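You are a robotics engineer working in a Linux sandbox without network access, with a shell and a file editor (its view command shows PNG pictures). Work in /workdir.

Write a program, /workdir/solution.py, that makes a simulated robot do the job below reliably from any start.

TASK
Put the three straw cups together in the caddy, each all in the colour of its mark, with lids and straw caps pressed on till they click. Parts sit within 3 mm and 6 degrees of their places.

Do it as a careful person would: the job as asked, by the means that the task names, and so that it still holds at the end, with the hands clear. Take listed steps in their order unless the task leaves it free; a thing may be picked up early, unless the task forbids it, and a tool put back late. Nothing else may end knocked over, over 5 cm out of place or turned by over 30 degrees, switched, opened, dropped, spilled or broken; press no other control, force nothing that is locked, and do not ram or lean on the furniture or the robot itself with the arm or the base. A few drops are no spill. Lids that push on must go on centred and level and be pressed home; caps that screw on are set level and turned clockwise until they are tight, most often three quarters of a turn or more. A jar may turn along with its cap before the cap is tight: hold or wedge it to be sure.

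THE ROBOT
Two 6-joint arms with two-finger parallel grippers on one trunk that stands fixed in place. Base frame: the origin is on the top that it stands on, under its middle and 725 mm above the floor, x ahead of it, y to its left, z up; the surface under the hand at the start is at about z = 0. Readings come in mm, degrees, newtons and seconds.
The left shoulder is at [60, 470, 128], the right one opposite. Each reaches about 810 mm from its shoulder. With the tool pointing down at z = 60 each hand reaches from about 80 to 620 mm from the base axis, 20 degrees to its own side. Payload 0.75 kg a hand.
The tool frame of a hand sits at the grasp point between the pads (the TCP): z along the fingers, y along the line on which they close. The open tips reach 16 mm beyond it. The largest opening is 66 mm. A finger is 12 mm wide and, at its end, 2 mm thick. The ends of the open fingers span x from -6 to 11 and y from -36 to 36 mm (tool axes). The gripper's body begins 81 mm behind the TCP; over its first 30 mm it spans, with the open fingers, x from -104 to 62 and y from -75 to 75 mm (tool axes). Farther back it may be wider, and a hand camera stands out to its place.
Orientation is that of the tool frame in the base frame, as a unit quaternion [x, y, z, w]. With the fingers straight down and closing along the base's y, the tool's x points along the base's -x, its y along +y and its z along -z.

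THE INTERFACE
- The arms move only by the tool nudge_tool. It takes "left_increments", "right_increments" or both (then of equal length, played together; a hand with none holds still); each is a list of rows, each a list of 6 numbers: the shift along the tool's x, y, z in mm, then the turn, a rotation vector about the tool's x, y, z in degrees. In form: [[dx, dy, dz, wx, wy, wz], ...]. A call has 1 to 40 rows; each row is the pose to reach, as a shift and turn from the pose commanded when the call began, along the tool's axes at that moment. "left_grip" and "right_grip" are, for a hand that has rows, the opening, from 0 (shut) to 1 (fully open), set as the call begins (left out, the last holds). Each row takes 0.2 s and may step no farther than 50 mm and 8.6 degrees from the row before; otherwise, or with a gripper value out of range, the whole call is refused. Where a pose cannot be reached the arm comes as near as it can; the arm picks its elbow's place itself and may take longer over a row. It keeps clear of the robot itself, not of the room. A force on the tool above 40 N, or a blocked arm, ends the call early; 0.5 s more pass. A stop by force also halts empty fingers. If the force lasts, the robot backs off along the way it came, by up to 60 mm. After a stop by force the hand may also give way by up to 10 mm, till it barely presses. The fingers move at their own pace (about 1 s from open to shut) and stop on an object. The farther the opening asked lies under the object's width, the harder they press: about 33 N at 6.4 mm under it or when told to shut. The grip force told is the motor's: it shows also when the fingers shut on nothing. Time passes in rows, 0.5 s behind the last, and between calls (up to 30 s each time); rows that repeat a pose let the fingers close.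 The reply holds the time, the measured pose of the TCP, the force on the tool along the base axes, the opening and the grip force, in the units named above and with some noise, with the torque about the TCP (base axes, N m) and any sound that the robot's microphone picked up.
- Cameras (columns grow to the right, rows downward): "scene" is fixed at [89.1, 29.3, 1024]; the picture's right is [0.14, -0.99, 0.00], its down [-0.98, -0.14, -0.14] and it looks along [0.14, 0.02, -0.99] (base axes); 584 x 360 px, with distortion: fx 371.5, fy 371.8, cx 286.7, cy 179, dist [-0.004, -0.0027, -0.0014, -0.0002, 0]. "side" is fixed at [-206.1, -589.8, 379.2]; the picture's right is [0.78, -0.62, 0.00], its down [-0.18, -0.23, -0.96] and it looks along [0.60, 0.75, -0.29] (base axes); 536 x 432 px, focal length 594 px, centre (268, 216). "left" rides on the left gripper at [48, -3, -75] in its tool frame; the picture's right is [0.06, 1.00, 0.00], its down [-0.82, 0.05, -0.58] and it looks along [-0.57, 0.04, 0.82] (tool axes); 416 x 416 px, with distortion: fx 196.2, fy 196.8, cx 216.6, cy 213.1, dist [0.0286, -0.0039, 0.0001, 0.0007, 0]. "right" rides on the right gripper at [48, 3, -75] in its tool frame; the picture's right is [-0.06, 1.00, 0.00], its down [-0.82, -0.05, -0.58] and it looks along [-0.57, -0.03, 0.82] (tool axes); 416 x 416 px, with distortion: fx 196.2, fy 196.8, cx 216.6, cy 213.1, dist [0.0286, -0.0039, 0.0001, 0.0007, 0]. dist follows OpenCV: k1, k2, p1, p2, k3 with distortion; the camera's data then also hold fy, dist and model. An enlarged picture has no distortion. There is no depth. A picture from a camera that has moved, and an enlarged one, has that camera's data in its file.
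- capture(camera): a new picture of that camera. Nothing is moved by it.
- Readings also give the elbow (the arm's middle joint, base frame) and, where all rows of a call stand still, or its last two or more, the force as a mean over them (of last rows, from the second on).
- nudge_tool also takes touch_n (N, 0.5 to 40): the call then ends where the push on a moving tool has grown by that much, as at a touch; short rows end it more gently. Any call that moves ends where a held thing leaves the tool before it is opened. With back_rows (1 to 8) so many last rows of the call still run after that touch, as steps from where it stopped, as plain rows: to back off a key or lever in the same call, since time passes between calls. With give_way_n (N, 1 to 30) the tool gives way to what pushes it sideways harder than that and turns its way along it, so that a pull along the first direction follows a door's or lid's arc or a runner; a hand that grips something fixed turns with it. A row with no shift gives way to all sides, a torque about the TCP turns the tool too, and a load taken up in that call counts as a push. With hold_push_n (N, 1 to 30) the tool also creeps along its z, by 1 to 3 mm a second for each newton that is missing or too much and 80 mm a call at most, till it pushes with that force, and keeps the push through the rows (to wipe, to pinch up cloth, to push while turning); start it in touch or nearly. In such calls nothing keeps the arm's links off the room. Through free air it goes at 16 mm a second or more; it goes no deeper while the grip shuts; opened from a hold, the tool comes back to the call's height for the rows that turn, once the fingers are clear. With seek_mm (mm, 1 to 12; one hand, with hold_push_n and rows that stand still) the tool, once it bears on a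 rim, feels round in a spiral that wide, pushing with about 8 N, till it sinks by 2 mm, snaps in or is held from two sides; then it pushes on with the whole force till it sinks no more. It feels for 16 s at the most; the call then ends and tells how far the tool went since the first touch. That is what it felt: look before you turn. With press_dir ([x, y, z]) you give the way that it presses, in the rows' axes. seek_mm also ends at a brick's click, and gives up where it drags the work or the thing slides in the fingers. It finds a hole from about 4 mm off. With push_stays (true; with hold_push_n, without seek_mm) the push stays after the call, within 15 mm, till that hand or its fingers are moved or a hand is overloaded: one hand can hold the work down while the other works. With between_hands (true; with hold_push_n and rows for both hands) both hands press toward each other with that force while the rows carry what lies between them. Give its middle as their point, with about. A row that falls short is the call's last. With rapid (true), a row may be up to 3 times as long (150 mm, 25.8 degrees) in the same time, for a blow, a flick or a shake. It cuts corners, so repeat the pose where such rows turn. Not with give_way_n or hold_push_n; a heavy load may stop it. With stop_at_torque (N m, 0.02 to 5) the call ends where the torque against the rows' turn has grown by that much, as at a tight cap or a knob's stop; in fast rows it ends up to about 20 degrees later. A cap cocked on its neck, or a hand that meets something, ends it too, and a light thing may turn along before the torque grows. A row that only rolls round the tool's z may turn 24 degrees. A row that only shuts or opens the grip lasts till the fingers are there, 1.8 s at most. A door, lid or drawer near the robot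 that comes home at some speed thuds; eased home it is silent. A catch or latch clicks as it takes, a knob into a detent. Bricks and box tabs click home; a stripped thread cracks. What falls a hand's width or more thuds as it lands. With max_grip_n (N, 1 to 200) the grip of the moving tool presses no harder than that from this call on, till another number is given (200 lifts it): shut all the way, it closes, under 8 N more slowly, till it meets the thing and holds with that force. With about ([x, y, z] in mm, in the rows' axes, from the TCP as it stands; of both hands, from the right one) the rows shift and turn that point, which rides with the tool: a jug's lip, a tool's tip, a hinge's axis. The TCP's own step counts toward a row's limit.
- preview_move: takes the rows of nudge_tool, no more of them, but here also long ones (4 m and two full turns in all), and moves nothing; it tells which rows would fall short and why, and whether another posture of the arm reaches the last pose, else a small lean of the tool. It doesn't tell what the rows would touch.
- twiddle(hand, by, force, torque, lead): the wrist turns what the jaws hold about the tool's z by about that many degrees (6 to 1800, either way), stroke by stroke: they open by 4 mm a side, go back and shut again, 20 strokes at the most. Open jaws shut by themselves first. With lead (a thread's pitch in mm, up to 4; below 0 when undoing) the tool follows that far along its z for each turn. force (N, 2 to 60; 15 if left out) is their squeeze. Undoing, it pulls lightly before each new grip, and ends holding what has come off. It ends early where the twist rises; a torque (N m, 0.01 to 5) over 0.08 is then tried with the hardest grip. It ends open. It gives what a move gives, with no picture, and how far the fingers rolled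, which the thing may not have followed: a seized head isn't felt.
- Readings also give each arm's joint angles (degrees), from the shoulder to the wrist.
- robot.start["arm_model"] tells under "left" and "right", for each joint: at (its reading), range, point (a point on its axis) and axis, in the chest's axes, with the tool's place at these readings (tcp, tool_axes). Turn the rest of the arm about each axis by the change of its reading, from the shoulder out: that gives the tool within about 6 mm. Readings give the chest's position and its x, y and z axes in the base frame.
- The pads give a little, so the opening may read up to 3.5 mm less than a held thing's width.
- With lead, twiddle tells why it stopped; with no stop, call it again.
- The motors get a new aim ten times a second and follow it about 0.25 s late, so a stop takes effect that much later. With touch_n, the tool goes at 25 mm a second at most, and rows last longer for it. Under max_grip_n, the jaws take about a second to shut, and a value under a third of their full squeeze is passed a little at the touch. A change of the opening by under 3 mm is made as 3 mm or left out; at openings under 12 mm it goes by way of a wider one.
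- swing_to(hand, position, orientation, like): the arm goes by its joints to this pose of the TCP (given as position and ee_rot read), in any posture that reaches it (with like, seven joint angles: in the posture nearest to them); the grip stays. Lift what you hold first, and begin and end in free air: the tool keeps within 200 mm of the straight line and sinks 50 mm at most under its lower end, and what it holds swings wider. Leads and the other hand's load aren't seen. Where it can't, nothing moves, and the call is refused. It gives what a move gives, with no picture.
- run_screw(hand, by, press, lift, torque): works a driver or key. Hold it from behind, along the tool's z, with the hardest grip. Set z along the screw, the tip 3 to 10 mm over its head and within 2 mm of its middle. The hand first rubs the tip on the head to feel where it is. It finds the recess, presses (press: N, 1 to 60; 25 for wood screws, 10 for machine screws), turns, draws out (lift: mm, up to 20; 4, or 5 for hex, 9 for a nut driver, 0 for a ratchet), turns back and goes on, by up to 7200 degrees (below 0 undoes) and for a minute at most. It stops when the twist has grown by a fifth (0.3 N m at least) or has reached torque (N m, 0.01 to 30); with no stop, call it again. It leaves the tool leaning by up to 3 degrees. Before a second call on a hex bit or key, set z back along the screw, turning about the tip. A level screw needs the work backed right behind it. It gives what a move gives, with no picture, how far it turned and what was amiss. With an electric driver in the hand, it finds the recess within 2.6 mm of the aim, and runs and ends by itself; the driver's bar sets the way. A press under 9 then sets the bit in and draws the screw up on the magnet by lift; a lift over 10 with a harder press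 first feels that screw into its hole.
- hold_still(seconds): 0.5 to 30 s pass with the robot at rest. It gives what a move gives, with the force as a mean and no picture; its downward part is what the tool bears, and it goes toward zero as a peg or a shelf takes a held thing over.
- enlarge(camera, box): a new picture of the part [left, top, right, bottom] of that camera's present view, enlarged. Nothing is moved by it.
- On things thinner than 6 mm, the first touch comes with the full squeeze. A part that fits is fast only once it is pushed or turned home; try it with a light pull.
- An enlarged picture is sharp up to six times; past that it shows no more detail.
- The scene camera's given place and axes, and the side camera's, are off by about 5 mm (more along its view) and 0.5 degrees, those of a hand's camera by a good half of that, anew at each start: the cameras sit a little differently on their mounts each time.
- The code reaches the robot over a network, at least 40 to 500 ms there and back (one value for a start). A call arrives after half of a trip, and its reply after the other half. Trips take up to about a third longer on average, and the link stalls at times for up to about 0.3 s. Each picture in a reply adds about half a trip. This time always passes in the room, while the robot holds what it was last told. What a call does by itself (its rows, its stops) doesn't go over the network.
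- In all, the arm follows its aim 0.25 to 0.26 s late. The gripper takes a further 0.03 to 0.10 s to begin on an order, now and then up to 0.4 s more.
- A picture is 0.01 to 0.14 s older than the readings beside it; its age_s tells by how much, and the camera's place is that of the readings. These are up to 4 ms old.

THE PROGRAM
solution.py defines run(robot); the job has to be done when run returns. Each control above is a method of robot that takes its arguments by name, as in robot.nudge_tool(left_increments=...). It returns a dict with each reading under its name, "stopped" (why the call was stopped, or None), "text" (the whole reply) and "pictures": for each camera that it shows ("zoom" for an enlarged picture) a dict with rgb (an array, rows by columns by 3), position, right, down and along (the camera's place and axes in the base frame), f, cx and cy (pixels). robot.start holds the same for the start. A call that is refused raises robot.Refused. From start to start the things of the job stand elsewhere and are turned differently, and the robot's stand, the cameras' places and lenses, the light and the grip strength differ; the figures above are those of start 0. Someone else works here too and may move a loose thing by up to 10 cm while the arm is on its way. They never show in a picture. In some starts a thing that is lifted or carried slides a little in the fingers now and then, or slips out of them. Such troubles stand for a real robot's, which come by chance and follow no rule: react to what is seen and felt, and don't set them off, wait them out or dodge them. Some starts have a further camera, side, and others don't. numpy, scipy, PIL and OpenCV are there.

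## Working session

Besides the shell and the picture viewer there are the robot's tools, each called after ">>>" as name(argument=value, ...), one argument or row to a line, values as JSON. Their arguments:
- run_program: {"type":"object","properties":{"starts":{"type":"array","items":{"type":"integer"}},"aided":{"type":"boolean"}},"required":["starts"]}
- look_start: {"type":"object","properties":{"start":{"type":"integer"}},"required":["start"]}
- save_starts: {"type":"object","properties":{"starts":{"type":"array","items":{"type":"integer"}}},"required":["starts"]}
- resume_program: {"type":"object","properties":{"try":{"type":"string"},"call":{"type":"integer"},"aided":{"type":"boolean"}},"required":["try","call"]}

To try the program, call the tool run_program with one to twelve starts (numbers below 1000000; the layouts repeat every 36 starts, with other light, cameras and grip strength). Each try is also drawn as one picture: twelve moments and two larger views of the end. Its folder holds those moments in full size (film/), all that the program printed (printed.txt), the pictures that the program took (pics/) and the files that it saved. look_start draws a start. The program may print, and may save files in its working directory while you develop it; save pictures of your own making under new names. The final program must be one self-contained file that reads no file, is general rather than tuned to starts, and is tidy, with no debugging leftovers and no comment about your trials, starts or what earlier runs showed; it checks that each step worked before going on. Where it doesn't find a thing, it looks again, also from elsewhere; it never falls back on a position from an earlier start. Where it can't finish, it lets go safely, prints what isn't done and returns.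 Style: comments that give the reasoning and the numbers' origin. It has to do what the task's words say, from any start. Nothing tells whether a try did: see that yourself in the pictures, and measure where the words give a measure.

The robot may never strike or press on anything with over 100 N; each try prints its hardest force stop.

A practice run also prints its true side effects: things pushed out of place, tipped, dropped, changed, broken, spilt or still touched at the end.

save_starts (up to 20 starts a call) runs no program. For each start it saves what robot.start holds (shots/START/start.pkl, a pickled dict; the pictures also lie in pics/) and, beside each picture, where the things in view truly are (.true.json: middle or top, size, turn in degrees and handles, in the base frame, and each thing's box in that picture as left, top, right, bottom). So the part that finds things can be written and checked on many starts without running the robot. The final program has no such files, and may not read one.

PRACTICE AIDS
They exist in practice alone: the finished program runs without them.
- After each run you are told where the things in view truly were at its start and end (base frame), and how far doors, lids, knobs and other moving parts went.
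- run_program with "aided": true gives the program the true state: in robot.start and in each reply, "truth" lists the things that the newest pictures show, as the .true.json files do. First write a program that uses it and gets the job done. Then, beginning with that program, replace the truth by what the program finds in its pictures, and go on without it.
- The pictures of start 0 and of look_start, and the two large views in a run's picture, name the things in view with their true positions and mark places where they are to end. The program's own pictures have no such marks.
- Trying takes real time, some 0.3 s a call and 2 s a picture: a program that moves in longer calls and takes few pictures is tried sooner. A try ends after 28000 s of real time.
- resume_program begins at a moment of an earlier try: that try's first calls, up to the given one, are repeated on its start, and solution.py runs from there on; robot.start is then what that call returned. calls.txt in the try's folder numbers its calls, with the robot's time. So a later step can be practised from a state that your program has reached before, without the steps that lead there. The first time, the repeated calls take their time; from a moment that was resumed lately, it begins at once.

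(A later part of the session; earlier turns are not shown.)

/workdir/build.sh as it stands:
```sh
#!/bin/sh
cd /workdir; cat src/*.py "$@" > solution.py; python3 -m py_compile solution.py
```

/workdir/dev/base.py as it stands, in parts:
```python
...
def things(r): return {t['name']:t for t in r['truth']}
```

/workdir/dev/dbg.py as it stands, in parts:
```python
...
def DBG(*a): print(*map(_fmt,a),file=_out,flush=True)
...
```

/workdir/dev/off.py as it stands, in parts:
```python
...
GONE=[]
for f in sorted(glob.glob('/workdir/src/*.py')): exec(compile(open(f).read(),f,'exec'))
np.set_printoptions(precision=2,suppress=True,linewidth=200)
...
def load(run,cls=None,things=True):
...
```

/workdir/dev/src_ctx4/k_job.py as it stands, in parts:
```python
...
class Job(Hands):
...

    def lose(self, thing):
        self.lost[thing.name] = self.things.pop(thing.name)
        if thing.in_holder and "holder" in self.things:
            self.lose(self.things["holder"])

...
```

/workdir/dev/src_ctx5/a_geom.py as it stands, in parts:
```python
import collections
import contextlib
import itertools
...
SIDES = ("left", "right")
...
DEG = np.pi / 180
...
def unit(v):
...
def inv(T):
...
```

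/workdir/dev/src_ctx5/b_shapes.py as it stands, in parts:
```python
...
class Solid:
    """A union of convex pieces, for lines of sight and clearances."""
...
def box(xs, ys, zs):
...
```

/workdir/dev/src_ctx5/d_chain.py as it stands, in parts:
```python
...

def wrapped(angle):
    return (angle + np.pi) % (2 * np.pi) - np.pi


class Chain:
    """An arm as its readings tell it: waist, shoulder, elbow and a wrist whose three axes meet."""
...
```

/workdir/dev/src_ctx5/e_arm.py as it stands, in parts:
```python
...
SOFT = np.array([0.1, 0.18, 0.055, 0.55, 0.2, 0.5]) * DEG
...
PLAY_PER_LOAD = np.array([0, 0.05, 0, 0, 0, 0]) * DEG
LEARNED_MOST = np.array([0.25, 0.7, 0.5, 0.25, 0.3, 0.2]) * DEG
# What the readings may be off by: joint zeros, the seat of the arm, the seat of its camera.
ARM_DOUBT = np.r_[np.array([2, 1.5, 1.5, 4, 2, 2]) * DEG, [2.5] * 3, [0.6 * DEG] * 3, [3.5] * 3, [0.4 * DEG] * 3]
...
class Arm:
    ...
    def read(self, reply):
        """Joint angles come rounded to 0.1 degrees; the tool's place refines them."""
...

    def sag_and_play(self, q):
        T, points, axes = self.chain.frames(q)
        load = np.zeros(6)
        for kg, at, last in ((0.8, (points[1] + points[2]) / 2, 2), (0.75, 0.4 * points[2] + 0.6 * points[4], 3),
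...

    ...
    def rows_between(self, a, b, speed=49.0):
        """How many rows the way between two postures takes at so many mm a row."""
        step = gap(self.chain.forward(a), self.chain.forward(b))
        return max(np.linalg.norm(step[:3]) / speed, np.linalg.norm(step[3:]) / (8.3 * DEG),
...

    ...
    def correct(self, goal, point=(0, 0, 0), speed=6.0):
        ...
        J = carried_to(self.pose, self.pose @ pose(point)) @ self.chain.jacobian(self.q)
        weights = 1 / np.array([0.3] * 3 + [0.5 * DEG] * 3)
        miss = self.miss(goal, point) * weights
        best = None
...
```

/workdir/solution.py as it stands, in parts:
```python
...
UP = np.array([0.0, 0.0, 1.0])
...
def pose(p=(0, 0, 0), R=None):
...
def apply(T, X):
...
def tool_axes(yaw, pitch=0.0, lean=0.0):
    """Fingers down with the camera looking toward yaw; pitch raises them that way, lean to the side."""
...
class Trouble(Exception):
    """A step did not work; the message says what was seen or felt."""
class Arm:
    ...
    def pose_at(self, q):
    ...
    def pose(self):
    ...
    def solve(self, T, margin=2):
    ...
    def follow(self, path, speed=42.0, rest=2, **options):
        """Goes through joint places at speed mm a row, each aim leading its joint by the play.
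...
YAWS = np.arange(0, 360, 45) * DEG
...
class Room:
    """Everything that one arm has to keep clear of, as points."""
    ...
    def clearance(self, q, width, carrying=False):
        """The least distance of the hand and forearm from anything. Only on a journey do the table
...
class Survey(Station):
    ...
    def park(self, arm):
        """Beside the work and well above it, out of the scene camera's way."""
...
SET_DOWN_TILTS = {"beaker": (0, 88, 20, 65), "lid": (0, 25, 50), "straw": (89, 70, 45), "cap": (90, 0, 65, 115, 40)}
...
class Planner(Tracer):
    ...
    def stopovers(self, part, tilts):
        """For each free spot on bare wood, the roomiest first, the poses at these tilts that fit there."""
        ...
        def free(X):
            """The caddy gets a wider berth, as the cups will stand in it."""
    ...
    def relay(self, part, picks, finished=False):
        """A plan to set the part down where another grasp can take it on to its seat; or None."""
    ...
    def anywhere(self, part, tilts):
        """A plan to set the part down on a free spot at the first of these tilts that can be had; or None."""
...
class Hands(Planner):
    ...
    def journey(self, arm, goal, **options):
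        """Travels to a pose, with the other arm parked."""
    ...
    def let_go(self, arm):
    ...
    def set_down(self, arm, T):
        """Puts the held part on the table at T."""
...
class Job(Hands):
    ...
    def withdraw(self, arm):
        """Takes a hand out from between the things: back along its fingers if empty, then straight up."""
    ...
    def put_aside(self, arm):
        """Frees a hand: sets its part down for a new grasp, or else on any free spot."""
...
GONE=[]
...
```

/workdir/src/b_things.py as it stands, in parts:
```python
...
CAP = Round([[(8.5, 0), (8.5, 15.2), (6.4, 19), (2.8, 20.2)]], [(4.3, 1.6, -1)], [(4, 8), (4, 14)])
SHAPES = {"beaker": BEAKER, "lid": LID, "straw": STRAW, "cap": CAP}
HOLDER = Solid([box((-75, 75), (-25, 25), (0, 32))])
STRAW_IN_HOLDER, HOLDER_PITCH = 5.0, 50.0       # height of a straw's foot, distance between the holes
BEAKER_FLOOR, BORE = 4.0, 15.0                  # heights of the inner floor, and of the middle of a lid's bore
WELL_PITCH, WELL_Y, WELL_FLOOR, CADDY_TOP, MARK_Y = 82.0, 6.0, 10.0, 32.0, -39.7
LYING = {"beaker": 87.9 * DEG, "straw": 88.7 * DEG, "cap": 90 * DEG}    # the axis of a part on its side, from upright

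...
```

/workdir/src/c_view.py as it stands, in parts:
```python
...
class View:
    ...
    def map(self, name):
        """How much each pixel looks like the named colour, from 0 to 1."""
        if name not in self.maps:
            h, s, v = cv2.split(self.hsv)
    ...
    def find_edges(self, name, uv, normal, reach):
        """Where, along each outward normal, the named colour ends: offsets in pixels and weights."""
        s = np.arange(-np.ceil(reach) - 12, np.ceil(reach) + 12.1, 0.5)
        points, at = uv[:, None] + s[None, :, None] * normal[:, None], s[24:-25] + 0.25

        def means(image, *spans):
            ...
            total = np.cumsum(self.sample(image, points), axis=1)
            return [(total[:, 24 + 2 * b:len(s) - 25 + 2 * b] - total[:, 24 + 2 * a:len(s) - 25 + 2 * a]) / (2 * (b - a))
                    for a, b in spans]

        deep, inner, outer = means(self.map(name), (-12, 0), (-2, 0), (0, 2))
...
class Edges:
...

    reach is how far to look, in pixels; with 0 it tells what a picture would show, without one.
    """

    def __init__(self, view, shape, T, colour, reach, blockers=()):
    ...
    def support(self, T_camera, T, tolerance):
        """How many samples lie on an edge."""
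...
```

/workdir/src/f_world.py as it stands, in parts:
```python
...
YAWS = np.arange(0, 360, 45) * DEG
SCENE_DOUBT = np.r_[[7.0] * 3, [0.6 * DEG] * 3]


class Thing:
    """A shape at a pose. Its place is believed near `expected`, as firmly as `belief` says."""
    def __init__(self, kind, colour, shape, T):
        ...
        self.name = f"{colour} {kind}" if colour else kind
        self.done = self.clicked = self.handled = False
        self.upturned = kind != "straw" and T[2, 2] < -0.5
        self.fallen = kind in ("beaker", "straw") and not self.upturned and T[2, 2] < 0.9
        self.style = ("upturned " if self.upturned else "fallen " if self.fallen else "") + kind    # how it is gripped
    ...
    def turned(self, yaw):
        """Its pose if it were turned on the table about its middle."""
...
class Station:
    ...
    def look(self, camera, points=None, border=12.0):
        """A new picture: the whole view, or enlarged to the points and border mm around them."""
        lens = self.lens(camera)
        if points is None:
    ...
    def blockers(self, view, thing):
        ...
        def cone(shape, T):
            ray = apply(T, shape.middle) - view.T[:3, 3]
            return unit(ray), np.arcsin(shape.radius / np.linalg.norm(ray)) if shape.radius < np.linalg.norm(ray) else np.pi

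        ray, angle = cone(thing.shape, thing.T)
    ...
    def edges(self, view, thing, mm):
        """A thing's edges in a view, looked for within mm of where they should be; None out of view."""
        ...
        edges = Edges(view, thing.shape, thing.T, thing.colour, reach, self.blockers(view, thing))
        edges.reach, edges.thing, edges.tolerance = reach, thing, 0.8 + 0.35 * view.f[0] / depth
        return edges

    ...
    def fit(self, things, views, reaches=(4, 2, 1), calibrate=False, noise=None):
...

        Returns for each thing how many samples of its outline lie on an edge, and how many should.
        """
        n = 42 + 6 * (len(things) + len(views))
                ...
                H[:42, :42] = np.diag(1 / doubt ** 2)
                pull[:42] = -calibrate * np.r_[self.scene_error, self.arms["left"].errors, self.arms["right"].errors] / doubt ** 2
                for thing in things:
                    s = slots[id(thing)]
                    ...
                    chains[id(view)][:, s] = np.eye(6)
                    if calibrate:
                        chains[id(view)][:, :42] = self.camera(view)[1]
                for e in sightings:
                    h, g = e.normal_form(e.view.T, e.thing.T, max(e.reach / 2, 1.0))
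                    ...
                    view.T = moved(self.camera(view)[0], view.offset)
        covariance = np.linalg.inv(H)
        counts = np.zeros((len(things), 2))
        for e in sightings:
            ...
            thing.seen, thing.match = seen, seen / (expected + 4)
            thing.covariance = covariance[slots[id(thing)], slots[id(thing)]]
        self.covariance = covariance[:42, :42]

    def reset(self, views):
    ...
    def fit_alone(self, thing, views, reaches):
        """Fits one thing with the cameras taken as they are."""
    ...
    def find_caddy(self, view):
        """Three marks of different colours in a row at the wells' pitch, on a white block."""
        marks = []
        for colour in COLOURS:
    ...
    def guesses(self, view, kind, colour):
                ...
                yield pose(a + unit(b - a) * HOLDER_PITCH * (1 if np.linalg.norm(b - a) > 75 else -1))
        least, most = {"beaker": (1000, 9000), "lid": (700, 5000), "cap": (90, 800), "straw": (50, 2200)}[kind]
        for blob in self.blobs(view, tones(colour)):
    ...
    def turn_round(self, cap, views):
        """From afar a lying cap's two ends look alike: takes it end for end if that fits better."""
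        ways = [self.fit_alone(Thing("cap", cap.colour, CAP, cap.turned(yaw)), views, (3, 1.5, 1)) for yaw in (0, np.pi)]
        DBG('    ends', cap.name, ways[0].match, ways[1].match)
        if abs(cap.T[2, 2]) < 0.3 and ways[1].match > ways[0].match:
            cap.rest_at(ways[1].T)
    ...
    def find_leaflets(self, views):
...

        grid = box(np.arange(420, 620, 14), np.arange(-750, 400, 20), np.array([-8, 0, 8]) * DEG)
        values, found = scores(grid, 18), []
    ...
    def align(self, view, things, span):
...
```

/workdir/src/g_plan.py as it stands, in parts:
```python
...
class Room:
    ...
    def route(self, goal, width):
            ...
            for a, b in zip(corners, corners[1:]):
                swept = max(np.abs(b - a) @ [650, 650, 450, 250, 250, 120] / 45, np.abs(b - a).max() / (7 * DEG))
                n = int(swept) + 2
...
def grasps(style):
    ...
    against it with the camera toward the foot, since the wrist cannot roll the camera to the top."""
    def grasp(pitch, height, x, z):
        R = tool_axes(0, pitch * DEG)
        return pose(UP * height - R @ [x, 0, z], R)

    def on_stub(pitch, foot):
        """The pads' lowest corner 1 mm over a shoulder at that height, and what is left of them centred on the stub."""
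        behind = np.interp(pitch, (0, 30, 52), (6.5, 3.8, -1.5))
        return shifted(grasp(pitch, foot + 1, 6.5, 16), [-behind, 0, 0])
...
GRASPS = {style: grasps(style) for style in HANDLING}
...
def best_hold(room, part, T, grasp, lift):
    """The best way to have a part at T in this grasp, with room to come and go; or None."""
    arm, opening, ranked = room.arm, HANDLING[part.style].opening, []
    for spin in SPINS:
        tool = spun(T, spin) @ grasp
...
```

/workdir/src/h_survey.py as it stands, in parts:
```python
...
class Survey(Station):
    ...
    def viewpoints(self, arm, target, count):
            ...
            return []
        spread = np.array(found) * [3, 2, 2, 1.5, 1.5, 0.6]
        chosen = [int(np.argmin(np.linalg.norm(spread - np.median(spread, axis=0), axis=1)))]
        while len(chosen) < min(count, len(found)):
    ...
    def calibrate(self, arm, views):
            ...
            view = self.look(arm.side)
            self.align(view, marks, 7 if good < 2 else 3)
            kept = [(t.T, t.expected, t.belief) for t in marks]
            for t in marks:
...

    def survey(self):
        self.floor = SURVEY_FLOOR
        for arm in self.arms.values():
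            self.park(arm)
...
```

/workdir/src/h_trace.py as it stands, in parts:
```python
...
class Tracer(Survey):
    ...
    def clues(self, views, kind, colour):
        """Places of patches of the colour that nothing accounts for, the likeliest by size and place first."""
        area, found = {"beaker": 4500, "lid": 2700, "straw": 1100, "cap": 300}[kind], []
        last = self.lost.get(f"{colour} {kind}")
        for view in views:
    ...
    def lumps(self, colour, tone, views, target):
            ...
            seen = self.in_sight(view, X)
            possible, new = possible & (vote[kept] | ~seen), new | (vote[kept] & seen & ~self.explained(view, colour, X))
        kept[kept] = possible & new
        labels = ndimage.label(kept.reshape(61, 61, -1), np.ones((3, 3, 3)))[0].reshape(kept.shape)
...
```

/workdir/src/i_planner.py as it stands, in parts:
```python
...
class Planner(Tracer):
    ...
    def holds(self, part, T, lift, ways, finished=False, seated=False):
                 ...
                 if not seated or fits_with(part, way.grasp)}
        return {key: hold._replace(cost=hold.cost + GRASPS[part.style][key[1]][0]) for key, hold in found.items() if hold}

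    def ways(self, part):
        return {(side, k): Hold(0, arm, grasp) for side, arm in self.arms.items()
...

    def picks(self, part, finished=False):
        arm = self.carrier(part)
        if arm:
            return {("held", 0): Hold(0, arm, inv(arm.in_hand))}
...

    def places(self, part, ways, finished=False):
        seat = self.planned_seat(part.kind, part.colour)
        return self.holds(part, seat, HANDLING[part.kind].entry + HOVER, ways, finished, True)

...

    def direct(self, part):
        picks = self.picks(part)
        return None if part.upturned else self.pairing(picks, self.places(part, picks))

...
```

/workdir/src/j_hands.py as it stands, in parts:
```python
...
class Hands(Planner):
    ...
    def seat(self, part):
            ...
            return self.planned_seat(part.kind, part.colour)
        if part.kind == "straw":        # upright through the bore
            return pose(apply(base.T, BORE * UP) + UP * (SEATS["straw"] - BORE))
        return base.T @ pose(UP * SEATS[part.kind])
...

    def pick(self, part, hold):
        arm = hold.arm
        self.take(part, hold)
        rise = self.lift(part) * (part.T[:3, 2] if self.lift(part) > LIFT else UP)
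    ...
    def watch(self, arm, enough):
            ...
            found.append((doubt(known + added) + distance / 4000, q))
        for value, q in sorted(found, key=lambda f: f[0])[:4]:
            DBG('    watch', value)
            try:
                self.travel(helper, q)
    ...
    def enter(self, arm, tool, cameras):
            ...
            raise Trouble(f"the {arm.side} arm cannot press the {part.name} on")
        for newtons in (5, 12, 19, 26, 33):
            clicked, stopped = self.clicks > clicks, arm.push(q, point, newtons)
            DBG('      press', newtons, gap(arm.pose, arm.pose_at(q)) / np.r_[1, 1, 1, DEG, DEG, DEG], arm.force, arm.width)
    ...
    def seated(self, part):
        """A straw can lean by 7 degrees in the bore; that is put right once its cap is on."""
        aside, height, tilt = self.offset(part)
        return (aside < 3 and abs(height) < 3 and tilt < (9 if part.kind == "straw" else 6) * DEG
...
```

```bash
cd /workdir && cat src/k_job.py
```

```text
# ---------------------------------------------------------------- the job

CLEAR_HEIGHT = 175.0    # over the finished cups
TRIES = 8               # for each part


class Job(Hands):
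    """Beakers, lids, straws and caps in the leaflet's order, with a new look at everything after a trouble."""

    def __init__(self, robot):
        super().__init__(robot)
        self.failures, self.rescues, self.alarms = (collections.Counter() for _ in range(3))
        self.at_hand = None

    def gone(self, thing, views):
        """True only if the pictures speak against its place; what is hidden is taken to be there."""
        filled = self.filled(thing, views) if thing.colour else None
        sightings = [e for e in (self.edges(view, thing, 3) for view in views) if e]
        expected, seen = sum(e.expected for e in sightings), sum(e.support(e.view.T, thing.T, e.reach) for e in sightings)
        GONE.append((thing.name, thing.done, filled, round(expected), seen / max(expected, 1)))
        return (filled is not None and filled < 0.3) or (expected > 30 and seen < 0.25 * expected)

    def at_rest(self):
        return [t for t in self.landmarks() if not self.carrier(t)]

    def glance(self):
        """Someone else works here too, so the whole table is checked before each reach. A thing that
        keeps raising the alarm shows badly from above, and is left to the hands' cameras."""
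        views = [self.look("scene")]
        GONE.clear()
        moved_away = [t.name for t in self.at_rest() if self.alarms[t.name] < 3
                      and self.gone(t, views) and self.gone(t, [self.look("scene", t.corners, 25)])]
        DBG('  glance', *[g for g in GONE if (g[2] is not None and g[2] < 0.6) or (g[3] > 20 and g[4] < 0.5)])
        if moved_away:
            self.alarms.update(moved_away)
            self.at_hand = None
            raise Trouble(f"not where it was: {', '.join(moved_away)}")

    def attached(self, part):
        """Clicked on, or a straw well into its lid: lifting it would take the cup along."""
        if part.kind == "straw" and self.ready(part):
            aside, height, _ = self.offset(part)
            return aside < 5 and height < HANDLING["straw"].entry - 20
        return part.clicked

    def withdraw(self, arm):
        """Takes a hand out from between the things: back along its fingers if empty, then straight up."""
        if arm.held and self.attached(arm.held):
            self.let_go(arm)
        if arm.held:
            arm.grip(0, HANDLING[arm.held.style].force)
            if not self.gripping(arm):
                self.lose(arm.held)
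                opening, arm.held = HANDLING[arm.held.style].opening, None
                arm.grip(opening)
        room = Room(self, arm)
        if not arm.held and room.clearance(arm.q, arm.width) < 8:
            with contextlib.suppress(Trouble):
                arm.glide(arm.pose @ pose(-STANDOFF * UP), 8, speed=10)
        self.carry(arm)
        lowest = min(arm.pose[2, 3] - 16, arm.held.corners[:, 2].min() if arm.held else np.inf)
        path, least = [], min(room.clearance(arm.q, arm.width), 12) - 3
        for rise in np.arange(10, CLEAR_HEIGHT - lowest, 10):
            q = arm.solve(shifted(arm.pose, UP * rise), 1)
            if q is None or np.abs(q - ([arm.q] + path)[-1]).max() > 20 * DEG or room.clearance(q, arm.width) < least:
                break
            path.append(q)
        if path:
            with contextlib.suppress(Trouble):
                arm.follow(path, 20)
        self.carry(arm)

    def follow_caddy(self, views):
        """If the caddy was moved, what stands in it has gone along."""
        caddy = self.things["caddy"]
        before = caddy.T
        if not self.sight(caddy, views, (4, 2), 0.1, 0.05):
            found = [c for c in map(self.find_caddy, views) if c]
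            if found:
                T = max(found, key=lambda c: c.seen).T
                caddy.T = pose(T[:3, 3] * [1, 1, 0], rot(UP * np.arctan2(T[1, 0], T[0, 0])))
                if not self.sight(caddy, views, (6, 3, 1.5), 0.1, 0.05):
                    caddy.T = before
        for part in self.things.values():
            if part.done or part.clicked:
                part.T = caddy.T @ inv(before) @ part.T

    def look_in_place(self, part, views):
        """A part that got away over its place may have ended in it; a lid or a cap only if it has clicked."""
        last = part.T
        if self.ready(part) and (part.clicked or part.kind in ("beaker", "straw")):
            self.things[part.name], part.T = part, self.seat(part)
            if self.sight(part, views, (5, 2.5, 1.2), 1.5, 2):
                part.done = self.seated(part)
            else:
                part.T = last
                del self.things[part.name]

    def capped(self):
        """The caps of the cups that are together."""
        cups = [[self.things.get(f"{colour} {kind}") for kind in SHAPES] for colour in COLOURS]
        return [cup[-1] for cup in cups if all(part and part.done for part in cup)]

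    def take_stock(self):
        """Clears the view, checks every thing and looks for those that are not where they were."""
        for arm in self.arms.values():
            self.withdraw(arm)
        for arm in self.arms.values():
            self.park(arm)
        views = self.scene_tiles()
        self.follow_caddy(views)
        for part in self.at_rest():
            if part.done or part.clicked:       # against its own cup it hardly shows an outline
                if self.gone(part, views):
                    self.lose(part)
            elif part.colour and not self.sight(part, views, (4, 2, 1.2), 0.3, 0.3):
                self.lose(part)
        for cap in self.capped():
            for part in (self.base(self.base(cap)), cap):
                self.sight(part, views, (5, 2.5, 1.2), 0.1, 0.3)
            DBG('  lean', cap.name, self.lean(cap) / DEG)
        for kind, colour in self.missing():
            if f"{colour} {kind}" in self.lost:
                self.look_in_place(self.lost[f"{colour} {kind}"], views)
        self.trace(views)

    def carry_out(self, part, plan):
        arm = plan.hold.arm
        DBG('  bring', part.name, arm.side, plan.cost, round(np.arctan2(plan.hold.grasp[0, 2], -plan.hold.grasp[2, 2]) / DEG), plan.stopover is not None and plan.stopover[:3, 3])
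        if not arm.held:
            self.glance()
            self.pick(part, plan.hold)
            if plan.stopover is None and not self.direct(part):     # it may sit askew in the fingers
                plan = self.plan(part)
        if plan.stopover is None:
            self.fit_on(arm)
        else:
            self.set_down(arm, plan.stopover)

    def put_aside(self, arm):
        """Frees a hand: sets its part down for a new grasp, or else on any free spot."""
        part = arm.held
        plan = ((not part.upturned and self.relay(part, self.picks(part), part.kind == "cap"))
                or self.anywhere(part, SET_DOWN_TILTS[part.kind] + (135, 180)))
        if not plan:
            raise Trouble(f"there is no place to set the {part.name} down")
        self.set_down(arm, plan.stopover)

    def ready(self, part):
        return part.kind == "beaker" or getattr(self.base(part), "done", False)

    def next_step(self):
        """The part to see to and its plan (None: put it aside); or None when all that can be is done."""
        for arm in self.arms.values():
            if arm.held:
                part, arm.attempts = arm.held, arm.attempts + 1
                self.at_hand = part
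                if arm.attempts > 5:
                    return None
                return part, self.plan(part) if self.ready(part) and arm.attempts < 3 else None
        todo = [t for t in self.things.values() if t.colour and not (t.done or t.clicked) and self.failures[t.name] < TRIES]
        for kind in SHAPES:
            parts = [t for t in todo if t.kind == kind and self.ready(t)]
            if not parts:
                continue
            for cap in todo:
                if cap.kind == "cap" != kind and self.rescues[cap.name, kind] < 2:
                    self.at_hand, plan = cap, self.rescue(cap)
                    self.rescues[cap.name, kind] += 1 if plan else 2
                    if plan:
                        return cap, plan
            # The easiest first: taking it away makes room for the others.
            part, plan = min(((part, self.direct(part)) for part in parts),
                             key=lambda p: (p[1].cost if p[1] else 9) + 3 * self.failures[p[0].name])
            self.at_hand = part
            return part, plan if plan and plan.cost < 3 else self.plan(part)
        return None

    def doubtful(self):
        """A part that has clicked but was not seen to sit well, or a cap whose straw leans; or None."""
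        parts = [t for t in self.things.values() if t.clicked and not t.done and self.ready(t)]
        parts += [cap for cap in self.capped() if np.linalg.norm(self.lean(cap)) > 3.2 * DEG]
        return next((part for part in parts if self.failures[part.name] < TRIES), None)

    def assemble(self):
        checked = False
        if self.missing():
            self.take_stock()
        for _ in range(70):
            self.at_hand = None
            try:
                doubtful = not any(arm.held for arm in self.arms.values()) and self.doubtful()
                step = None if doubtful else self.next_step()
                if checked and not (step or doubtful):
                    return
                checked = not (step or doubtful)
                if doubtful:
                    self.failures[doubtful.name] += 2
                    self.revisit(doubtful)
                elif step is None:
                    self.take_stock()
                elif step[1] is None:
                    self.put_aside(self.carrier(step[0]))
                else:
                    self.carry_out(*step)
                DBG_STEP(self, step)
            except (Trouble, self.robot.Refused) as why:
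                print(f"Trouble: {why}")
                DBG('!! TROUBLE', why)
                self.failures[self.at_hand and self.at_hand.name] += 1
                with contextlib.suppress(Trouble, self.robot.Refused):
                    self.take_stock()
                DBG_STEP(self, None)

    def finish(self):
        """Hands clear, and a word on what is left."""
        for arm in self.arms.values():
            with contextlib.suppress(Trouble, self.robot.Refused):
                if arm.held:
                    self.put_aside(arm)
                self.withdraw(arm)
                self.park(arm)
        left = [f"{colour} {kind}" for kind in SHAPES for colour in COLOURS
                if not getattr(self.things.get(f"{colour} {kind}"), "done", False)]
        print(f"Not done: {', '.join(left)}." if left else "All three cups are together in the caddy.")


def run(robot):
    job = Job(robot)
    try:
        job.survey()
        DBG_SURVEY(job)
        job.assemble()
    except (Trouble, robot.Refused) as why:
        print(f"Trouble: {why}")
    job.finish()
```

```bash
cd /workdir && ls runs | tail -8; cat dev/brief.sh; python3 - <<'E'
import re,glob,numpy as np
s=[];h=[]
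for f in glob.glob('runs/01[89]_*/dbg.txt')+glob.glob('runs/01[89]_*/*/dbg.txt'):
    for l in open(f):
        m=re.match(r'\s+sight (\w+ \w+|caddy) ([\d.]+)',l)
        if m: s.append(float(m.group(2)))
        m=re.match(r'\s+in hand (\w+ \w+) \S+ ([\d.]+)',l)
        if m: h.append(float(m.group(2)))
print(len(s),np.histogram(s,np.arange(0,1.05,.1))[0]); print(len(h),np.histogram(h,np.arange(0,1.05,.1))[0])
E
awk 'length>120{print FILENAME": "FNR": "length}' src/*.py; python3 -m pyflakes --version; python3 -m pycodestyle --version; python3 --version
```

```text
018_start27
018_start28
019_start29
019_start30
019_start31
019_start32
019_start33
019_start34
#!/bin/sh
# brief.sh RUN : the log without controller lines and without routine stock sights
awk '/views \[/{v=$0; sub(/ *views /,"",v); next} /^ *try/{ if ($4>bs) {bs=$4; bl=$0; bv=v}; v=""; next} /inspected/{print bv, bl; bs=0; bl=""} /sight|in hand|seated/{ if (v!="" || $4<0.5) print v, $0; v=""; next} !/step |settle|lower|^view |press|own doubt|glance|watch|offset|lean|== stock/{print}' /workdir/runs/$1/dbg.txt | tr -s ' ' | cut -c1-${2:-150}
555 [ 30   1   1   3   2  14  27  45 171 261]
584 [  0   0   0   0   3   6  36  57 274 208]
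src/c_view.py: 116: 121
src/f_world.py: 155: 124
src/f_world.py: 203: 130
src/f_world.py: 337: 121
src/h_trace.py: 76: 121
src/i_planner.py: 51: 122
src/j_hands.py: 44: 129
src/j_hands.py: 147: 131
src/j_hands.py: 148: 135
src/j_hands.py: 268: 124
src/k_job.py: 21: 122
src/k_job.py: 131: 178
src/k_job.py: 163: 124
Python 3.13.15
python3.13: No module named pyflakes
python3.13: No module named pycodestyle
```

```bash
cd /workdir && for r in 019_start30 019_start33; do grep -n -B8 -A6 "TROUBLE" $(find runs/$r -name dbg.txt) | cut -c1-220 | grep -v "views\|step \|settle" | head -60; echo ======; done
```

```text
60-left [-0.95  0.16 -0.21  3.16 -0.53  0.06] [-0.28  2.41 -1.75] [-0.5   0.09  0.09] [ 0.05 -2.56 -5.56] [-0.13 -0.03 -0.03]
61-right [ 0.09 -0.6   0.16 -0.24 -1.12  1.1 ] [-0.08 -0.67  0.64] [-0.22  0.27  0.01] [ 1.26 -0.6  -3.6 ] [ 0.17 -0.    0.04]
62-scene [ 3.98 -3.52  2.2 ] [ 0.   -0.02  0.02]
63-== survey call 41 t 82.5 cpu 18 wall 100 MB 357
64-  bring green beaker left 1.00 15 False
65-  glance
67-    sight green beaker 0.01 0.06 [-2.76  4.62  0.  ]
68:!! TROUBLE the green beaker is not where it was
69-    sight caddy 0.98 False [0.06 0.11 0.01]
70-    sight purple beaker 0.68 1.00 [-0.37 -0.07 -0.05]
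71-    sight yellow beaker 0.90 1.00 [-0.19  0.13  0.02]
72-    sight green lid 0.00 None [0. 0. 0.]
73-    sight purple lid 0.96 1.00 [-0.02  0.   -0.  ]
74-    sight yellow lid 0.98 1.00 [-0.1   0.04 -0.  ]
--
356-      lower [0.74 0.47 1.33] [ 0.36 -0.38 -0.21]
358-      lower [-0.12 -0.36 -0.51] [-0.11 -0.26  0.17]
360-    seated 0.85 0.84 (1.00 -0.42 0.03) None
361-== green straw call 271 t 411.2 cpu 41 wall 536 MB 357
362-  bring yellow straw right 1.24 65 False
363-  glance (yellow straw False 0.29 50 0.75) (yellow straw False 0.29 44 0.45)
364:!! TROUBLE not where it was: yellow straw
365-    sight caddy 0.98 False [0.27 0.86 0.01]
366-    sight purple straw 0.79 1.00 [ 0.11 -0.47 -0.  ]
367-    sight yellow straw 0.56 1.00 [0.05 0.22 0.  ]
368-    sight green cap 0.73 1.00 [ 0.01  0.11 -0.02]
369-    sight purple cap 0.82 1.00 [-0.11 -0.14 -0.01]
370-    sight yellow cap 0.76 1.00 [-0.03  0.1  -0.02]
--
444-    seated 0.88 0.80 (0.57 -0.60 0.01) None
445-== purple straw call 345 t 533.6 cpu 48 wall 724 MB 357
446-  bring yellow cap right 1.00 80 False
447-  glance
449-    sight yellow cap 0.60 1.00 [-0.29  0.42  0.19]
450-    ends yellow cap 0.58 0.91
451:!! TROUBLE the yellow cap lies the other way round
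452-    sight caddy 0.97 False [ 0.02 -0.05  0.01]
453-    sight green cap 0.74 1.00 [ 0.   -0.02 -0.02]
454-    sight purple cap 0.85 1.00 [ 0.06  0.1  -0.01]
455-    sight yellow cap 0.77 1.00 [ 0.39  1.25 -0.02]
456-== stock call 358 t 549.0 cpu 50 wall 744 MB 357
457-  bring green cap right 1.56 80 False
======
175-      lower [ 0.31 -0.66 -0.18] [-0.32 -0.26  0.11]
177-    seated 0.80 0.76 (0.33 -0.39 0.00) None
178-== purple beaker call 126 t 231.0 cpu 29 wall 286 MB 412
179-  bring green lid left 1.00 15 False
180-  glance
182-    sight green lid 0.00 0.00 [0. 0. 0.]
183:!! TROUBLE the green lid is not where it was
184-    sight caddy 0.91 False [ 0.11 -0.23  0.03]
185-    sight green lid 0.00 0.00 [0. 0. 0.]
186-    sight purple lid 0.98 1.00 [ 0.01 -0.04 -0.14]
187-    sight yellow lid 0.97 1.00 [ 0.01  0.07 -0.07]
188-    sight green straw 0.88 1.00 [ 1.2  -2.   -0.02]
189-    sight purple straw 0.83 1.00 [ 0.33 -0.86 -0.04]
======
```

```bash
cd /workdir && cp -r src dev/src_ctx6 && cat > dev/edit7.py <<'E'
import re
def sub(f, a, b):
    p='/workdir/src/'+f+'.py'; s=open(p).read()
    assert s.count(a)==1,(f,a,s.count(a))
    open(p,'w').write(s.replace(a,b))

sub('a_geom','import collections\n','''"""Puts the three straw cups together in the caddy: beakers first, then lids, straws and caps.

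The arms' readings are off by millimetres and degrees, while the parts' chamfers take in only about 3 mm.
So the work is done by eye:

1. The outlines of the known shapes are fitted to the pictures, and arms and cameras are calibrated on them.
2. For each part an arm and a grasp are chosen that have room both where it lies and where it belongs.
3. The part is measured in the hand together with its base (the part that takes it), centred, lowered, pressed
   till it clicks if it is a lid or a cap, let go and measured once more.
4. After any trouble the hands are cleared, everything is looked for anew, and the work goes on.

A thing's `match` is the share of its outline that lies on edges in the pictures: over 0.7 in plain view,
about 0.5 in glare or against its own colour, and near 0 if it is not there.
"""
import collections
''')

sub('b_things','''HOLDER = Solid([box((-75, 75), (-25, 25), (0, 32))])
''','''HOLDER = Solid([box((-75, 75), (-25, 25), (0, 32))])       # the wooden block in which the straws stand
''')
sub('b_things','''WELL_PITCH, WELL_Y, WELL_FLOOR, CADDY_TOP, MARK_Y = 82.0, 6.0, 10.0, 32.0, -39.7
''','''WELL_PITCH, WELL_Y, WELL_FLOOR, CADDY_TOP, MARK_Y = 82.0, 6.0, 10.0, 32.0, -39.7     # in the caddy's axes
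''')

sub('c_view','''        """How much each pixel looks like the named colour, from 0 to 1."""
''','''        """How much each pixel looks like the named colour, from 0 to 1. The hues (degrees) are those of
        the parts, about 115, 280 and 50, widened for the cameras' colour casts; the wood lies near 33."""
''')
sub('c_view','''            return [(total[:, 24 + 2 * b:len(s) - 25 + 2 * b] - total[:, 24 + 2 * a:len(s) - 25 + 2 * a]) / (2 * (b - a))
                    for a, b in spans]
''','''            up_to = {k: total[:, 24 + 2 * k:len(s) - 25 + 2 * k] for span in spans for k in span}
            return [(up_to[b] - up_to[a]) / (2 * (b - a)) for a, b in spans]
''')
sub('c_view','''        """Where, along each outward normal, the named colour ends: offsets in pixels and weights."""
''','''        """Where, along each outward normal, the named colour ends: offsets in pixels and weights.
        The picture is read at half pixels, out to 12 px beyond the reach."""
''')
sub('c_view','''    reach is how far to look, in pixels; with 0 it tells what a picture would show, without one.
''','''    reach is how far to look, in pixels; with 0 it tells what a picture would show, without one.
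    Points are left out that are hidden, or that have something of the same colour behind them.
''')

sub('e_arm','''LEARNED_MOST = np.array([0.25, 0.7, 0.5, 0.25, 0.3, 0.2]) * DEG
''','''LEARNED_MOST = np.array([0.25, 0.7, 0.5, 0.25, 0.3, 0.2]) * DEG     # more than the play would mean a touch
''')
sub('e_arm','''    def sag_and_play(self, q):
''','''    def sag_and_play(self, q):
        """From the weights of upper arm, forearm and hand, which are fitted to the sag together with SOFT."""
''')
sub('e_arm','''        """How many rows the way between two postures takes at so many mm a row."""
''','''        """How many rows the way between two postures takes; a row may be 50 mm and 8.6 degrees at most."""
''')
sub('e_arm','''        weights = 1 / np.array([0.3] * 3 + [0.5 * DEG] * 3)
''','''        weights = 1 / np.array([0.3] * 3 + [0.5 * DEG] * 3)     # misses that do no harm
''')

sub('f_world','''SCENE_DOUBT = np.r_[[7.0] * 3, [0.6 * DEG] * 3]
''','''SCENE_DOUBT = np.r_[[7.0] * 3, [0.6 * DEG] * 3]     # its given pose is off by about 5 mm and 0.5 degrees
''')
sub('f_world','''        self.done = self.clicked = self.handled = False
''','''        self.done = self.clicked = self.handled = False
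        self.seen = self.match = 0.0        # samples of its outline that lie on an edge, and their share
''')
sub('f_world','''        """A new picture: the whole view, or enlarged to the points and border mm around them."""
''','''        """A new picture: the whole view, or enlarged (six times at most) to the points and border mm around."""
''')
sub('f_world','''            return unit(ray), np.arcsin(shape.radius / np.linalg.norm(ray)) if shape.radius < np.linalg.norm(ray) else np.pi
''','''            sine = shape.radius / np.linalg.norm(ray)
            return unit(ray), np.arcsin(sine) if sine < 1 else np.pi
''')
sub('f_world','''        edges.reach, edges.thing, edges.tolerance = reach, thing, 0.8 + 0.35 * view.f[0] / depth
''','''        edges.reach, edges.thing = reach, thing
        edges.tolerance = 0.8 + 0.35 * view.f[0] / depth        # blur in pixels, and the shapes' own error in mm
''')
sub('f_world','''        Returns for each thing how many samples of its outline lie on an edge, and how many should.
''','''        Edges are looked for within each of the reaches (mm) in turn. The 42 calibration values are six
        for the scene camera and 18 for each arm.
''')
sub('f_world','''                pull[:42] = -calibrate * np.r_[self.scene_error, self.arms["left"].errors, self.arms["right"].errors] / doubt ** 2
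''','''                if calibrate:
                    pull[:42] = -np.hstack([self.scene_error] + [self.arms[s].errors for s in SIDES]) / doubt ** 2
''')
sub('f_world','''        covariance = np.linalg.inv(H)
''','')
sub('f_world','''            thing.covariance = covariance[slots[id(thing)], slots[id(thing)]]
        self.covariance = covariance[:42, :42]
''','')
sub('f_world','''        """Three marks of different colours in a row at the wells' pitch, on a white block."""
''','''        """Three marks (750 mm2 each) of different colours in a row at the wells' pitch, on a white block."""
''')
sub('f_world','''        least, most = {"beaker"''','''        # The areas (mm2) that a part can show, from half hidden to joined with a neighbour.
        least, most = {"beaker"''')
sub('f_world','''        ways = [self.fit_alone(Thing("cap", cap.colour, CAP, cap.turned(yaw)), views, (3, 1.5, 1)) for yaw in (0, np.pi)]
''','''        ways = [self.fit_alone(Thing("cap", cap.colour, CAP, cap.turned(yaw)), views, (3, 1.5, 1))
                for yaw in (0, np.pi)]
''')
sub('f_world','''        grid = box(np.arange(420, 620, 14)''','''        # Leaflets are propped up behind the work and face the robot.
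        grid = box(np.arange(420, 620, 14)''')

sub('g_plan','''                swept = max(np.abs(b - a) @''','''                # The joints' lever arms (mm) bound how far anything moves, so it is checked every 45 mm.
                swept = max(np.abs(b - a) @''')
sub('g_plan','''    def on_stub(pitch, foot):
        """The pads' lowest corner 1 mm over a shoulder at that height, and what is left of them centred on the stub."""
''','''    def on_stub(pitch, foot):
        """The pads' lowest corner 1 mm over a shoulder at that height, the rest of them centred on the stub."""
''')
sub('g_plan','''    def grasp(pitch, height, x, z):
''','''    def grasp(pitch, height, x, z):
        """The part's axis at that height passes through the tool's point (x, 0, z); the tips end at z = 16."""
''')
sub('g_plan','''    """The best way to have a part at T in this grasp, with room to come and go; or None."""
''','''    """The best way to have a part at T in this grasp, with room to come and go; or None.
    The cost is 0.5 with ample room and reach, and over 3 with a few millimetres or degrees to spare."""
''')

sub('h_survey','''        spread = np.array(found) * [3, 2, 2, 1.5, 1.5, 0.6]
''','''        spread = np.array(found) * [3, 2, 2, 1.5, 1.5, 0.6]     # the joints near the shoulder can vary least
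''')
sub('h_survey','''            self.align(view, marks, 7 if good < 2 else 3)
''','''            self.align(view, marks, 7 if good < 2 else 3)       # at first a hand is off by up to 6 degrees
''')
sub('h_survey','''    def survey(self):
''','''    def survey(self):
        """The caddy fixes the scene camera; then all that it shows serves to calibrate the arms."""
''')

sub('h_trace','''        area, found = {"beaker": 4500, "lid": 2700, "straw": 1100, "cap": 300}[kind], []
''','''        area, found = {"beaker": 4500, "lid": 2700, "straw": 1100, "cap": 300}[kind], []      # mm2 of its outline
''')
sub('h_trace','''            possible, new = possible & (vote[kept] | ~seen), new | (vote[kept] & seen & ~self.explained(view, colour, X))
''','''            possible = possible & (vote[kept] | ~seen)
            new = new | (vote[kept] & seen & ~self.explained(view, colour, X))
''')

sub('i_planner','''        return {key: hold._replace(cost=hold.cost + GRASPS[part.style][key[1]][0]) for key, hold in found.items() if hold}
''','''        return {key: hold._replace(cost=hold.cost + GRASPS[part.style][key[1]][0])
                for key, hold in found.items() if hold}
''')
sub('i_planner','''    def picks(self, part, finished=False):
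''','''    def picks(self, part, finished=False):
        """The holds in which the part can be had where it is."""
''')
sub('i_planner','''    def places(self, part, ways, finished=False):
''','''    def places(self, part, ways, finished=False):
        """Those of the ways in which the part can be put on its seat."""
''')
sub('i_planner','''    def direct(self, part):
''','''    def direct(self, part):
        """A plan with one grasp from where the part is to its seat; or None."""
''')

sub('j_hands','''    def pick(self, part, hold):
''','''    def pick(self, part, hold):
        """Takes a part, lifts it and measures it in the hand."""
''')
sub('j_hands','''    def lose(self, thing):
''','''    def lose(self, thing):
        """Marks a thing as missing. A straw that has left its place may have gone with the holder."""
''')
sub('j_hands','''        if part.kind == "straw":
            return lower(entry - 6, 3)''','''        if part.kind == "straw":        # in steps, so that it stays centred in the bore
            return lower(entry - 6, 3)''')
sub('j_hands','''        for newtons in (5, 12, 19, 26, 33):
''','''        for newtons in (5, 12, 19, 26, 33):     # push fits take 6 to 30 N
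''')
sub('j_hands','''        """A straw can lean by 7 degrees in the bore; that is put right once its cap is on."""
''','''        """Within the task's 3 mm and 6 degrees. A straw can lean by 7 degrees in the bore; that is
        put right once its cap is on."""
''')

sub('k_job','''        expected, seen = sum(e.expected for e in sightings), sum(e.support(e.view.T, thing.T, e.reach) for e in sightings)
''','''        expected = sum(e.expected for e in sightings)
        seen = sum(e.support(e.view.T, thing.T, e.reach) for e in sightings)
''')
sub('k_job','''        return part.kind == "beaker" or getattr(self.base(part), "done", False)
''','''        """Is all in place that goes under this part?"""
        base = self.base(part)
        return part.kind == "beaker" or bool(base and base.done and self.ready(base))
''')
sub('k_job','''        todo = [t for t in self.things.values() if t.colour and not (t.done or t.clicked) and self.failures[t.name] < TRIES]
''','''        todo = [t for t in self.things.values()
                if t.colour and not (t.done or t.clicked) and self.failures[t.name] < TRIES]
''')
sub('k_job','''        """A part that has clicked but was not seen to sit well, or a cap whose straw leans; or None."""
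''','''        """A part that has clicked but was not seen to sit well, or a cap that its leaning straw puts
        over 3 mm aside (3.2 degrees over the 54 mm from the bore); or None."""
''')
sub('k_job','''    def assemble(self):
''','''    def assemble(self):
        """Step by step, till a last look at everything leaves nothing to do."""
''')
sub('k_job','''        for _ in range(70):
''','''        for _ in range(MOST_STEPS):
''')
sub('k_job','''TRIES = 8               # for each part
''','''TRIES = 8               # for each part
MOST_STEPS = 70         # twelve if nothing goes wrong
''')
sub('k_job','''    def carry_out(self, part, plan):
''','''    def carry_out(self, part, plan):
        """Brings a part to its seat, or to the stopover of its plan."""
''')
E
python3 dev/edit7.py && sed -n '/def ready/,/^    def next/p' src/k_job.py; python3 - <<'E'
import cv2,numpy as np,glob,json
# hues of parts, to state them truthfully
for s in (0,1,2,3,4,5):
    f=glob.glob(f'/workdir/shots/{s}/pics/*scene.png')
    if not f: continue
    im=cv2.cvtColor(cv2.imread(f[0]).astype(np.float32)/255,cv2.COLOR_BGR2HSV)
    tr=json.load(open(f[0].replace('.png','.true.json')))
    tr=tr if isinstance(tr,list) else tr.get('things',tr)
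    o=[]
    for t in tr:
        if 'lid' in t['name']:
            l,u,r,b=map(int,t['box']); w=(r-l)//4
            o.append((t['name'][:6],round(float(np.median(im[u+w:b-w,l+w:r-w,0])))))
    print(s,o)
E
```

```text
    def ready(self, part):
        """Is all in place that goes under this part?"""
        base = self.base(part)
        return part.kind == "beaker" or bool(base and base.done and self.ready(base))

    def next_step(self):
0 [('green ', 120), ('purple', 270), ('yellow', 52)]
1 [('green ', 118), ('purple', 272), ('yellow', 48)]
2 [('green ', 138), ('purple', 257), ('yellow', 50)]
3 [('green ', 126), ('purple', 262), ('yellow', 47)]
4 [('green ', 121), ('purple', 278), ('yellow', 47)]
5 [('green ', 121), ('purple', 270), ('yellow', 44)]
```

```bash
cd /workdir && cat > dev/edit8.py <<'E'
exec(open('/workdir/dev/edit7.py').read().split("sub('a_geom'")[0])
sub('c_view','about 115, 280 and 50','about 122, 268 and 48')
sub('k_job','''        plan = ((not part.upturned and self.relay(part, self.picks(part), part.kind == "cap"))
                or self.anywhere(part, SET_DOWN_TILTS[part.kind] + (135, 180)))
        if not plan:
            raise Trouble(f"there is no place to set the {part.name} down")
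        self.set_down(arm, plan.stopover)
''','''        plan = ((not part.upturned and self.relay(part, self.picks(part), part.kind == "cap"))
                or self.anywhere(part, SET_DOWN_TILTS[part.kind] + (135, 180)))
        if plan and arm.attempts < 5:
            self.set_down(arm, plan.stopover)
        else:
            self.release(arm)

    def release(self, arm):
        """The last way to free a hand: over a free spot it goes as low as there is room, and opens."""
        part, room, descents = arm.held, Room(self, arm, other_arm=False), []
        for poses in itertools.islice(self.stopovers(part, [0]), 4):
            for yaw, pitch in itertools.product(YAWS, (0, 45 * DEG)):
                spot = poses[0][:3, 3] * [1, 1, 0]
                places = (arm.solve(pose(spot + z * UP, tool_axes(yaw, pitch)), 8) for z in range(200, 15, -4))
                path = list(itertools.takewhile(lambda q: q is not None and room.clearance(q, arm.width, True) > 1,
                                                places))
                if path:
                    descents.append((apply(arm.pose_at(path[-1]) @ arm.in_hand, part.shape.corners)[:, 2].min(), path))
        if not descents:
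            raise Trouble(f"there is no place to set the {part.name} down")
        path = min(descents, key=lambda descent: descent[0])[1]
        self.journey(arm, arm.pose_at(path[0]))
        arm.follow(path, 10)
        self.let_go(arm)
        self.lose(part)
        raise Trouble(f"the {part.name} was let go on the table and has to be found again")
''')
sub('k_job','''            with contextlib.suppress(Trouble, self.robot.Refused):
                if arm.held:
                    self.put_aside(arm)
                self.withdraw(arm)
                self.park(arm)
''','''            for free in (self.put_aside, self.release):
                with contextlib.suppress(Trouble, self.robot.Refused):
                    if arm.held:
                        free(arm)
            with contextlib.suppress(Trouble, self.robot.Refused):
                self.withdraw(arm)
                self.park(arm)
''')
E
python3 dev/edit8.py
cat > final.py <<'E'
"""Builds solution.py from src without the development calls."""
import ast, glob, re, builtins
s=''.join(open(f).read() for f in sorted(glob.glob('/workdir/src/*.py')))
lines=s.split('\n'); drop=set()
for n in ast.walk(ast.parse(s)):
    if isinstance(n,ast.Expr) and isinstance(n.value,ast.Call) and re.match(r'DBG|GONE',ast.unparse(n.value.func)):
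        drop|=set(range(n.lineno-1,n.end_lineno))
s='\n'.join(l for k,l in enumerate(lines) if k not in drop)
assert 'DBG' not in s and 'GONE' not in s
open('/workdir/solution.py','w').write(s)
tree=ast.parse(s); compile(s,'solution.py','exec')
for k,l in enumerate(s.split('\n')):
    if len(l)>120: print('long',k+1,len(l))
    if l!=l.rstrip(): print('trailing',k+1)
# unused locals, globals, attributes
for f in ast.walk(tree):
    if isinstance(f,ast.FunctionDef):
        st={n.id for n in ast.walk(f) if isinstance(n,ast.Name) and isinstance(n.ctx,ast.Store)}|{a.arg for a in f.args.args}
        ld={n.id for n in ast.walk(f) if isinstance(n,ast.Name) and isinstance(n.ctx,ast.Load)}
        u=st-ld-{'_','self'}
        if u: print('unused local',f.name,u)
names=[n for n in ast.walk(tree) if isinstance(n,ast.Name)]
ld={n.id for n in names if isinstance(n.ctx,ast.Load)}
attrs=[n for n in ast.walk(tree) if isinstance(n,ast.Attribute)]
al={n.attr for n in attrs if isinstance(n.ctx,ast.Load)}
defs={n.name for n in ast.walk(tree) if isinstance(n,(ast.FunctionDef,ast.ClassDef))}
imports={(a.asname or a.name) for n in ast.walk(tree) if isinstance(n,(ast.Import,ast.ImportFrom)) for a in n.names}
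print('unused names',({n.id for n in names if isinstance(n.ctx,ast.Store)}|imports)-ld)
print('unused defs',defs-ld-al)
print('unused attrs',{n.attr for n in attrs if isinstance(n.ctx,ast.Store)}-al)
known={n.id for n in names if isinstance(n.ctx,ast.Store)}|defs|imports|set(dir(builtins))|{a.arg for n in ast.walk(tree) if isinstance(n,ast.arguments) for a in n.args+[x for x in (n.vararg,n.kwarg) if x]}|{n.name for n in ast.walk(tree) if isinstance(n,ast.ExceptHandler)}
print('undefined',ld-known); print(len(s.split('\n')),'lines')
E
python3 final.py; cat dev/inject.py
```

```text
unused local edges {'eye', 'colour'}
unused local watch {'value'}
unused names {'_', 'value'}
unused defs {'wrapped', 'run'}
unused attrs set()
undefined set()
2515 lines

# practice only: opens the fingers in mid-flight
_send=Arm.send
_rng=None; _todo=None
def _send2(self,aims,**options):
    global _rng,_todo
    if _rng is None:
        _rng=np.random.default_rng(int(abs(self.station.robot.start['left_position'][0])*10))
        _todo={f'{c} {k}' for c in COLOURS for k in SHAPES if _rng.random()<SHARE[k]}
        DBG('inject',sorted(_todo))
    if self.held and self.held.name in _todo and any(f.name=='journey' for f in traceback.extract_stack()) and len(aims)>6:
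        _todo.discard(self.held.name); k=int(_rng.integers(1,len(aims)-3))
        _send(self,aims[:k],**options)
        DBG('!! INJECT',self.held.name,(self.pose@self.in_hand)[:3,3])
        _send(self,aims[k:k+3],**{self.side+'_grip':1.0})
        return 'dropped for practice'
    return _send(self,aims,**options)
Arm.send=_send2
SHARE={'beaker':0.45,'lid':0.5,'straw':0.35,'cap':0.35}
```

```bash
cd /workdir && cat > dev/edit9.py <<'E'
exec(open('/workdir/dev/edit7.py').read().split("sub('a_geom'")[0])
sub('d_chain','''def wrapped(angle):
    return (angle + np.pi) % (2 * np.pi) - np.pi


''','')
sub('j_hands','''        for value, q in sorted(found, key=lambda f: f[0])[:4]:
            DBG('    watch', value)
''','''        for _, q in sorted(found, key=lambda f: f[0])[:4]:
            DBG('    watch', _)
''')
E
python3 dev/edit9.py; cat >> dev/dbg.py <<'E'
def wrapped(angle): return (angle + np.pi) % (2 * np.pi) - np.pi
E
cat > dev/inject2.py <<'E'

# practice only: tries the last way to free a hand, once for each kind of part
_fit_on=Hands.fit_on; _kinds=set(SHAPES)
def _fit_on2(self,arm):
    if arm.held.kind in _kinds:
        _kinds.discard(arm.held.kind); DBG('!! INJECT release',arm.held.name); self.release(arm)
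    _fit_on(self,arm)
Hands.fit_on=_fit_on2
E
python3 final.py; ./build.sh dev/dbg.py dev/inject2.py
```

```text
unused local edges {'colour', 'eye'}
unused names {'_'}
unused defs {'run'}
unused attrs set()
undefined set()
2511 lines
```

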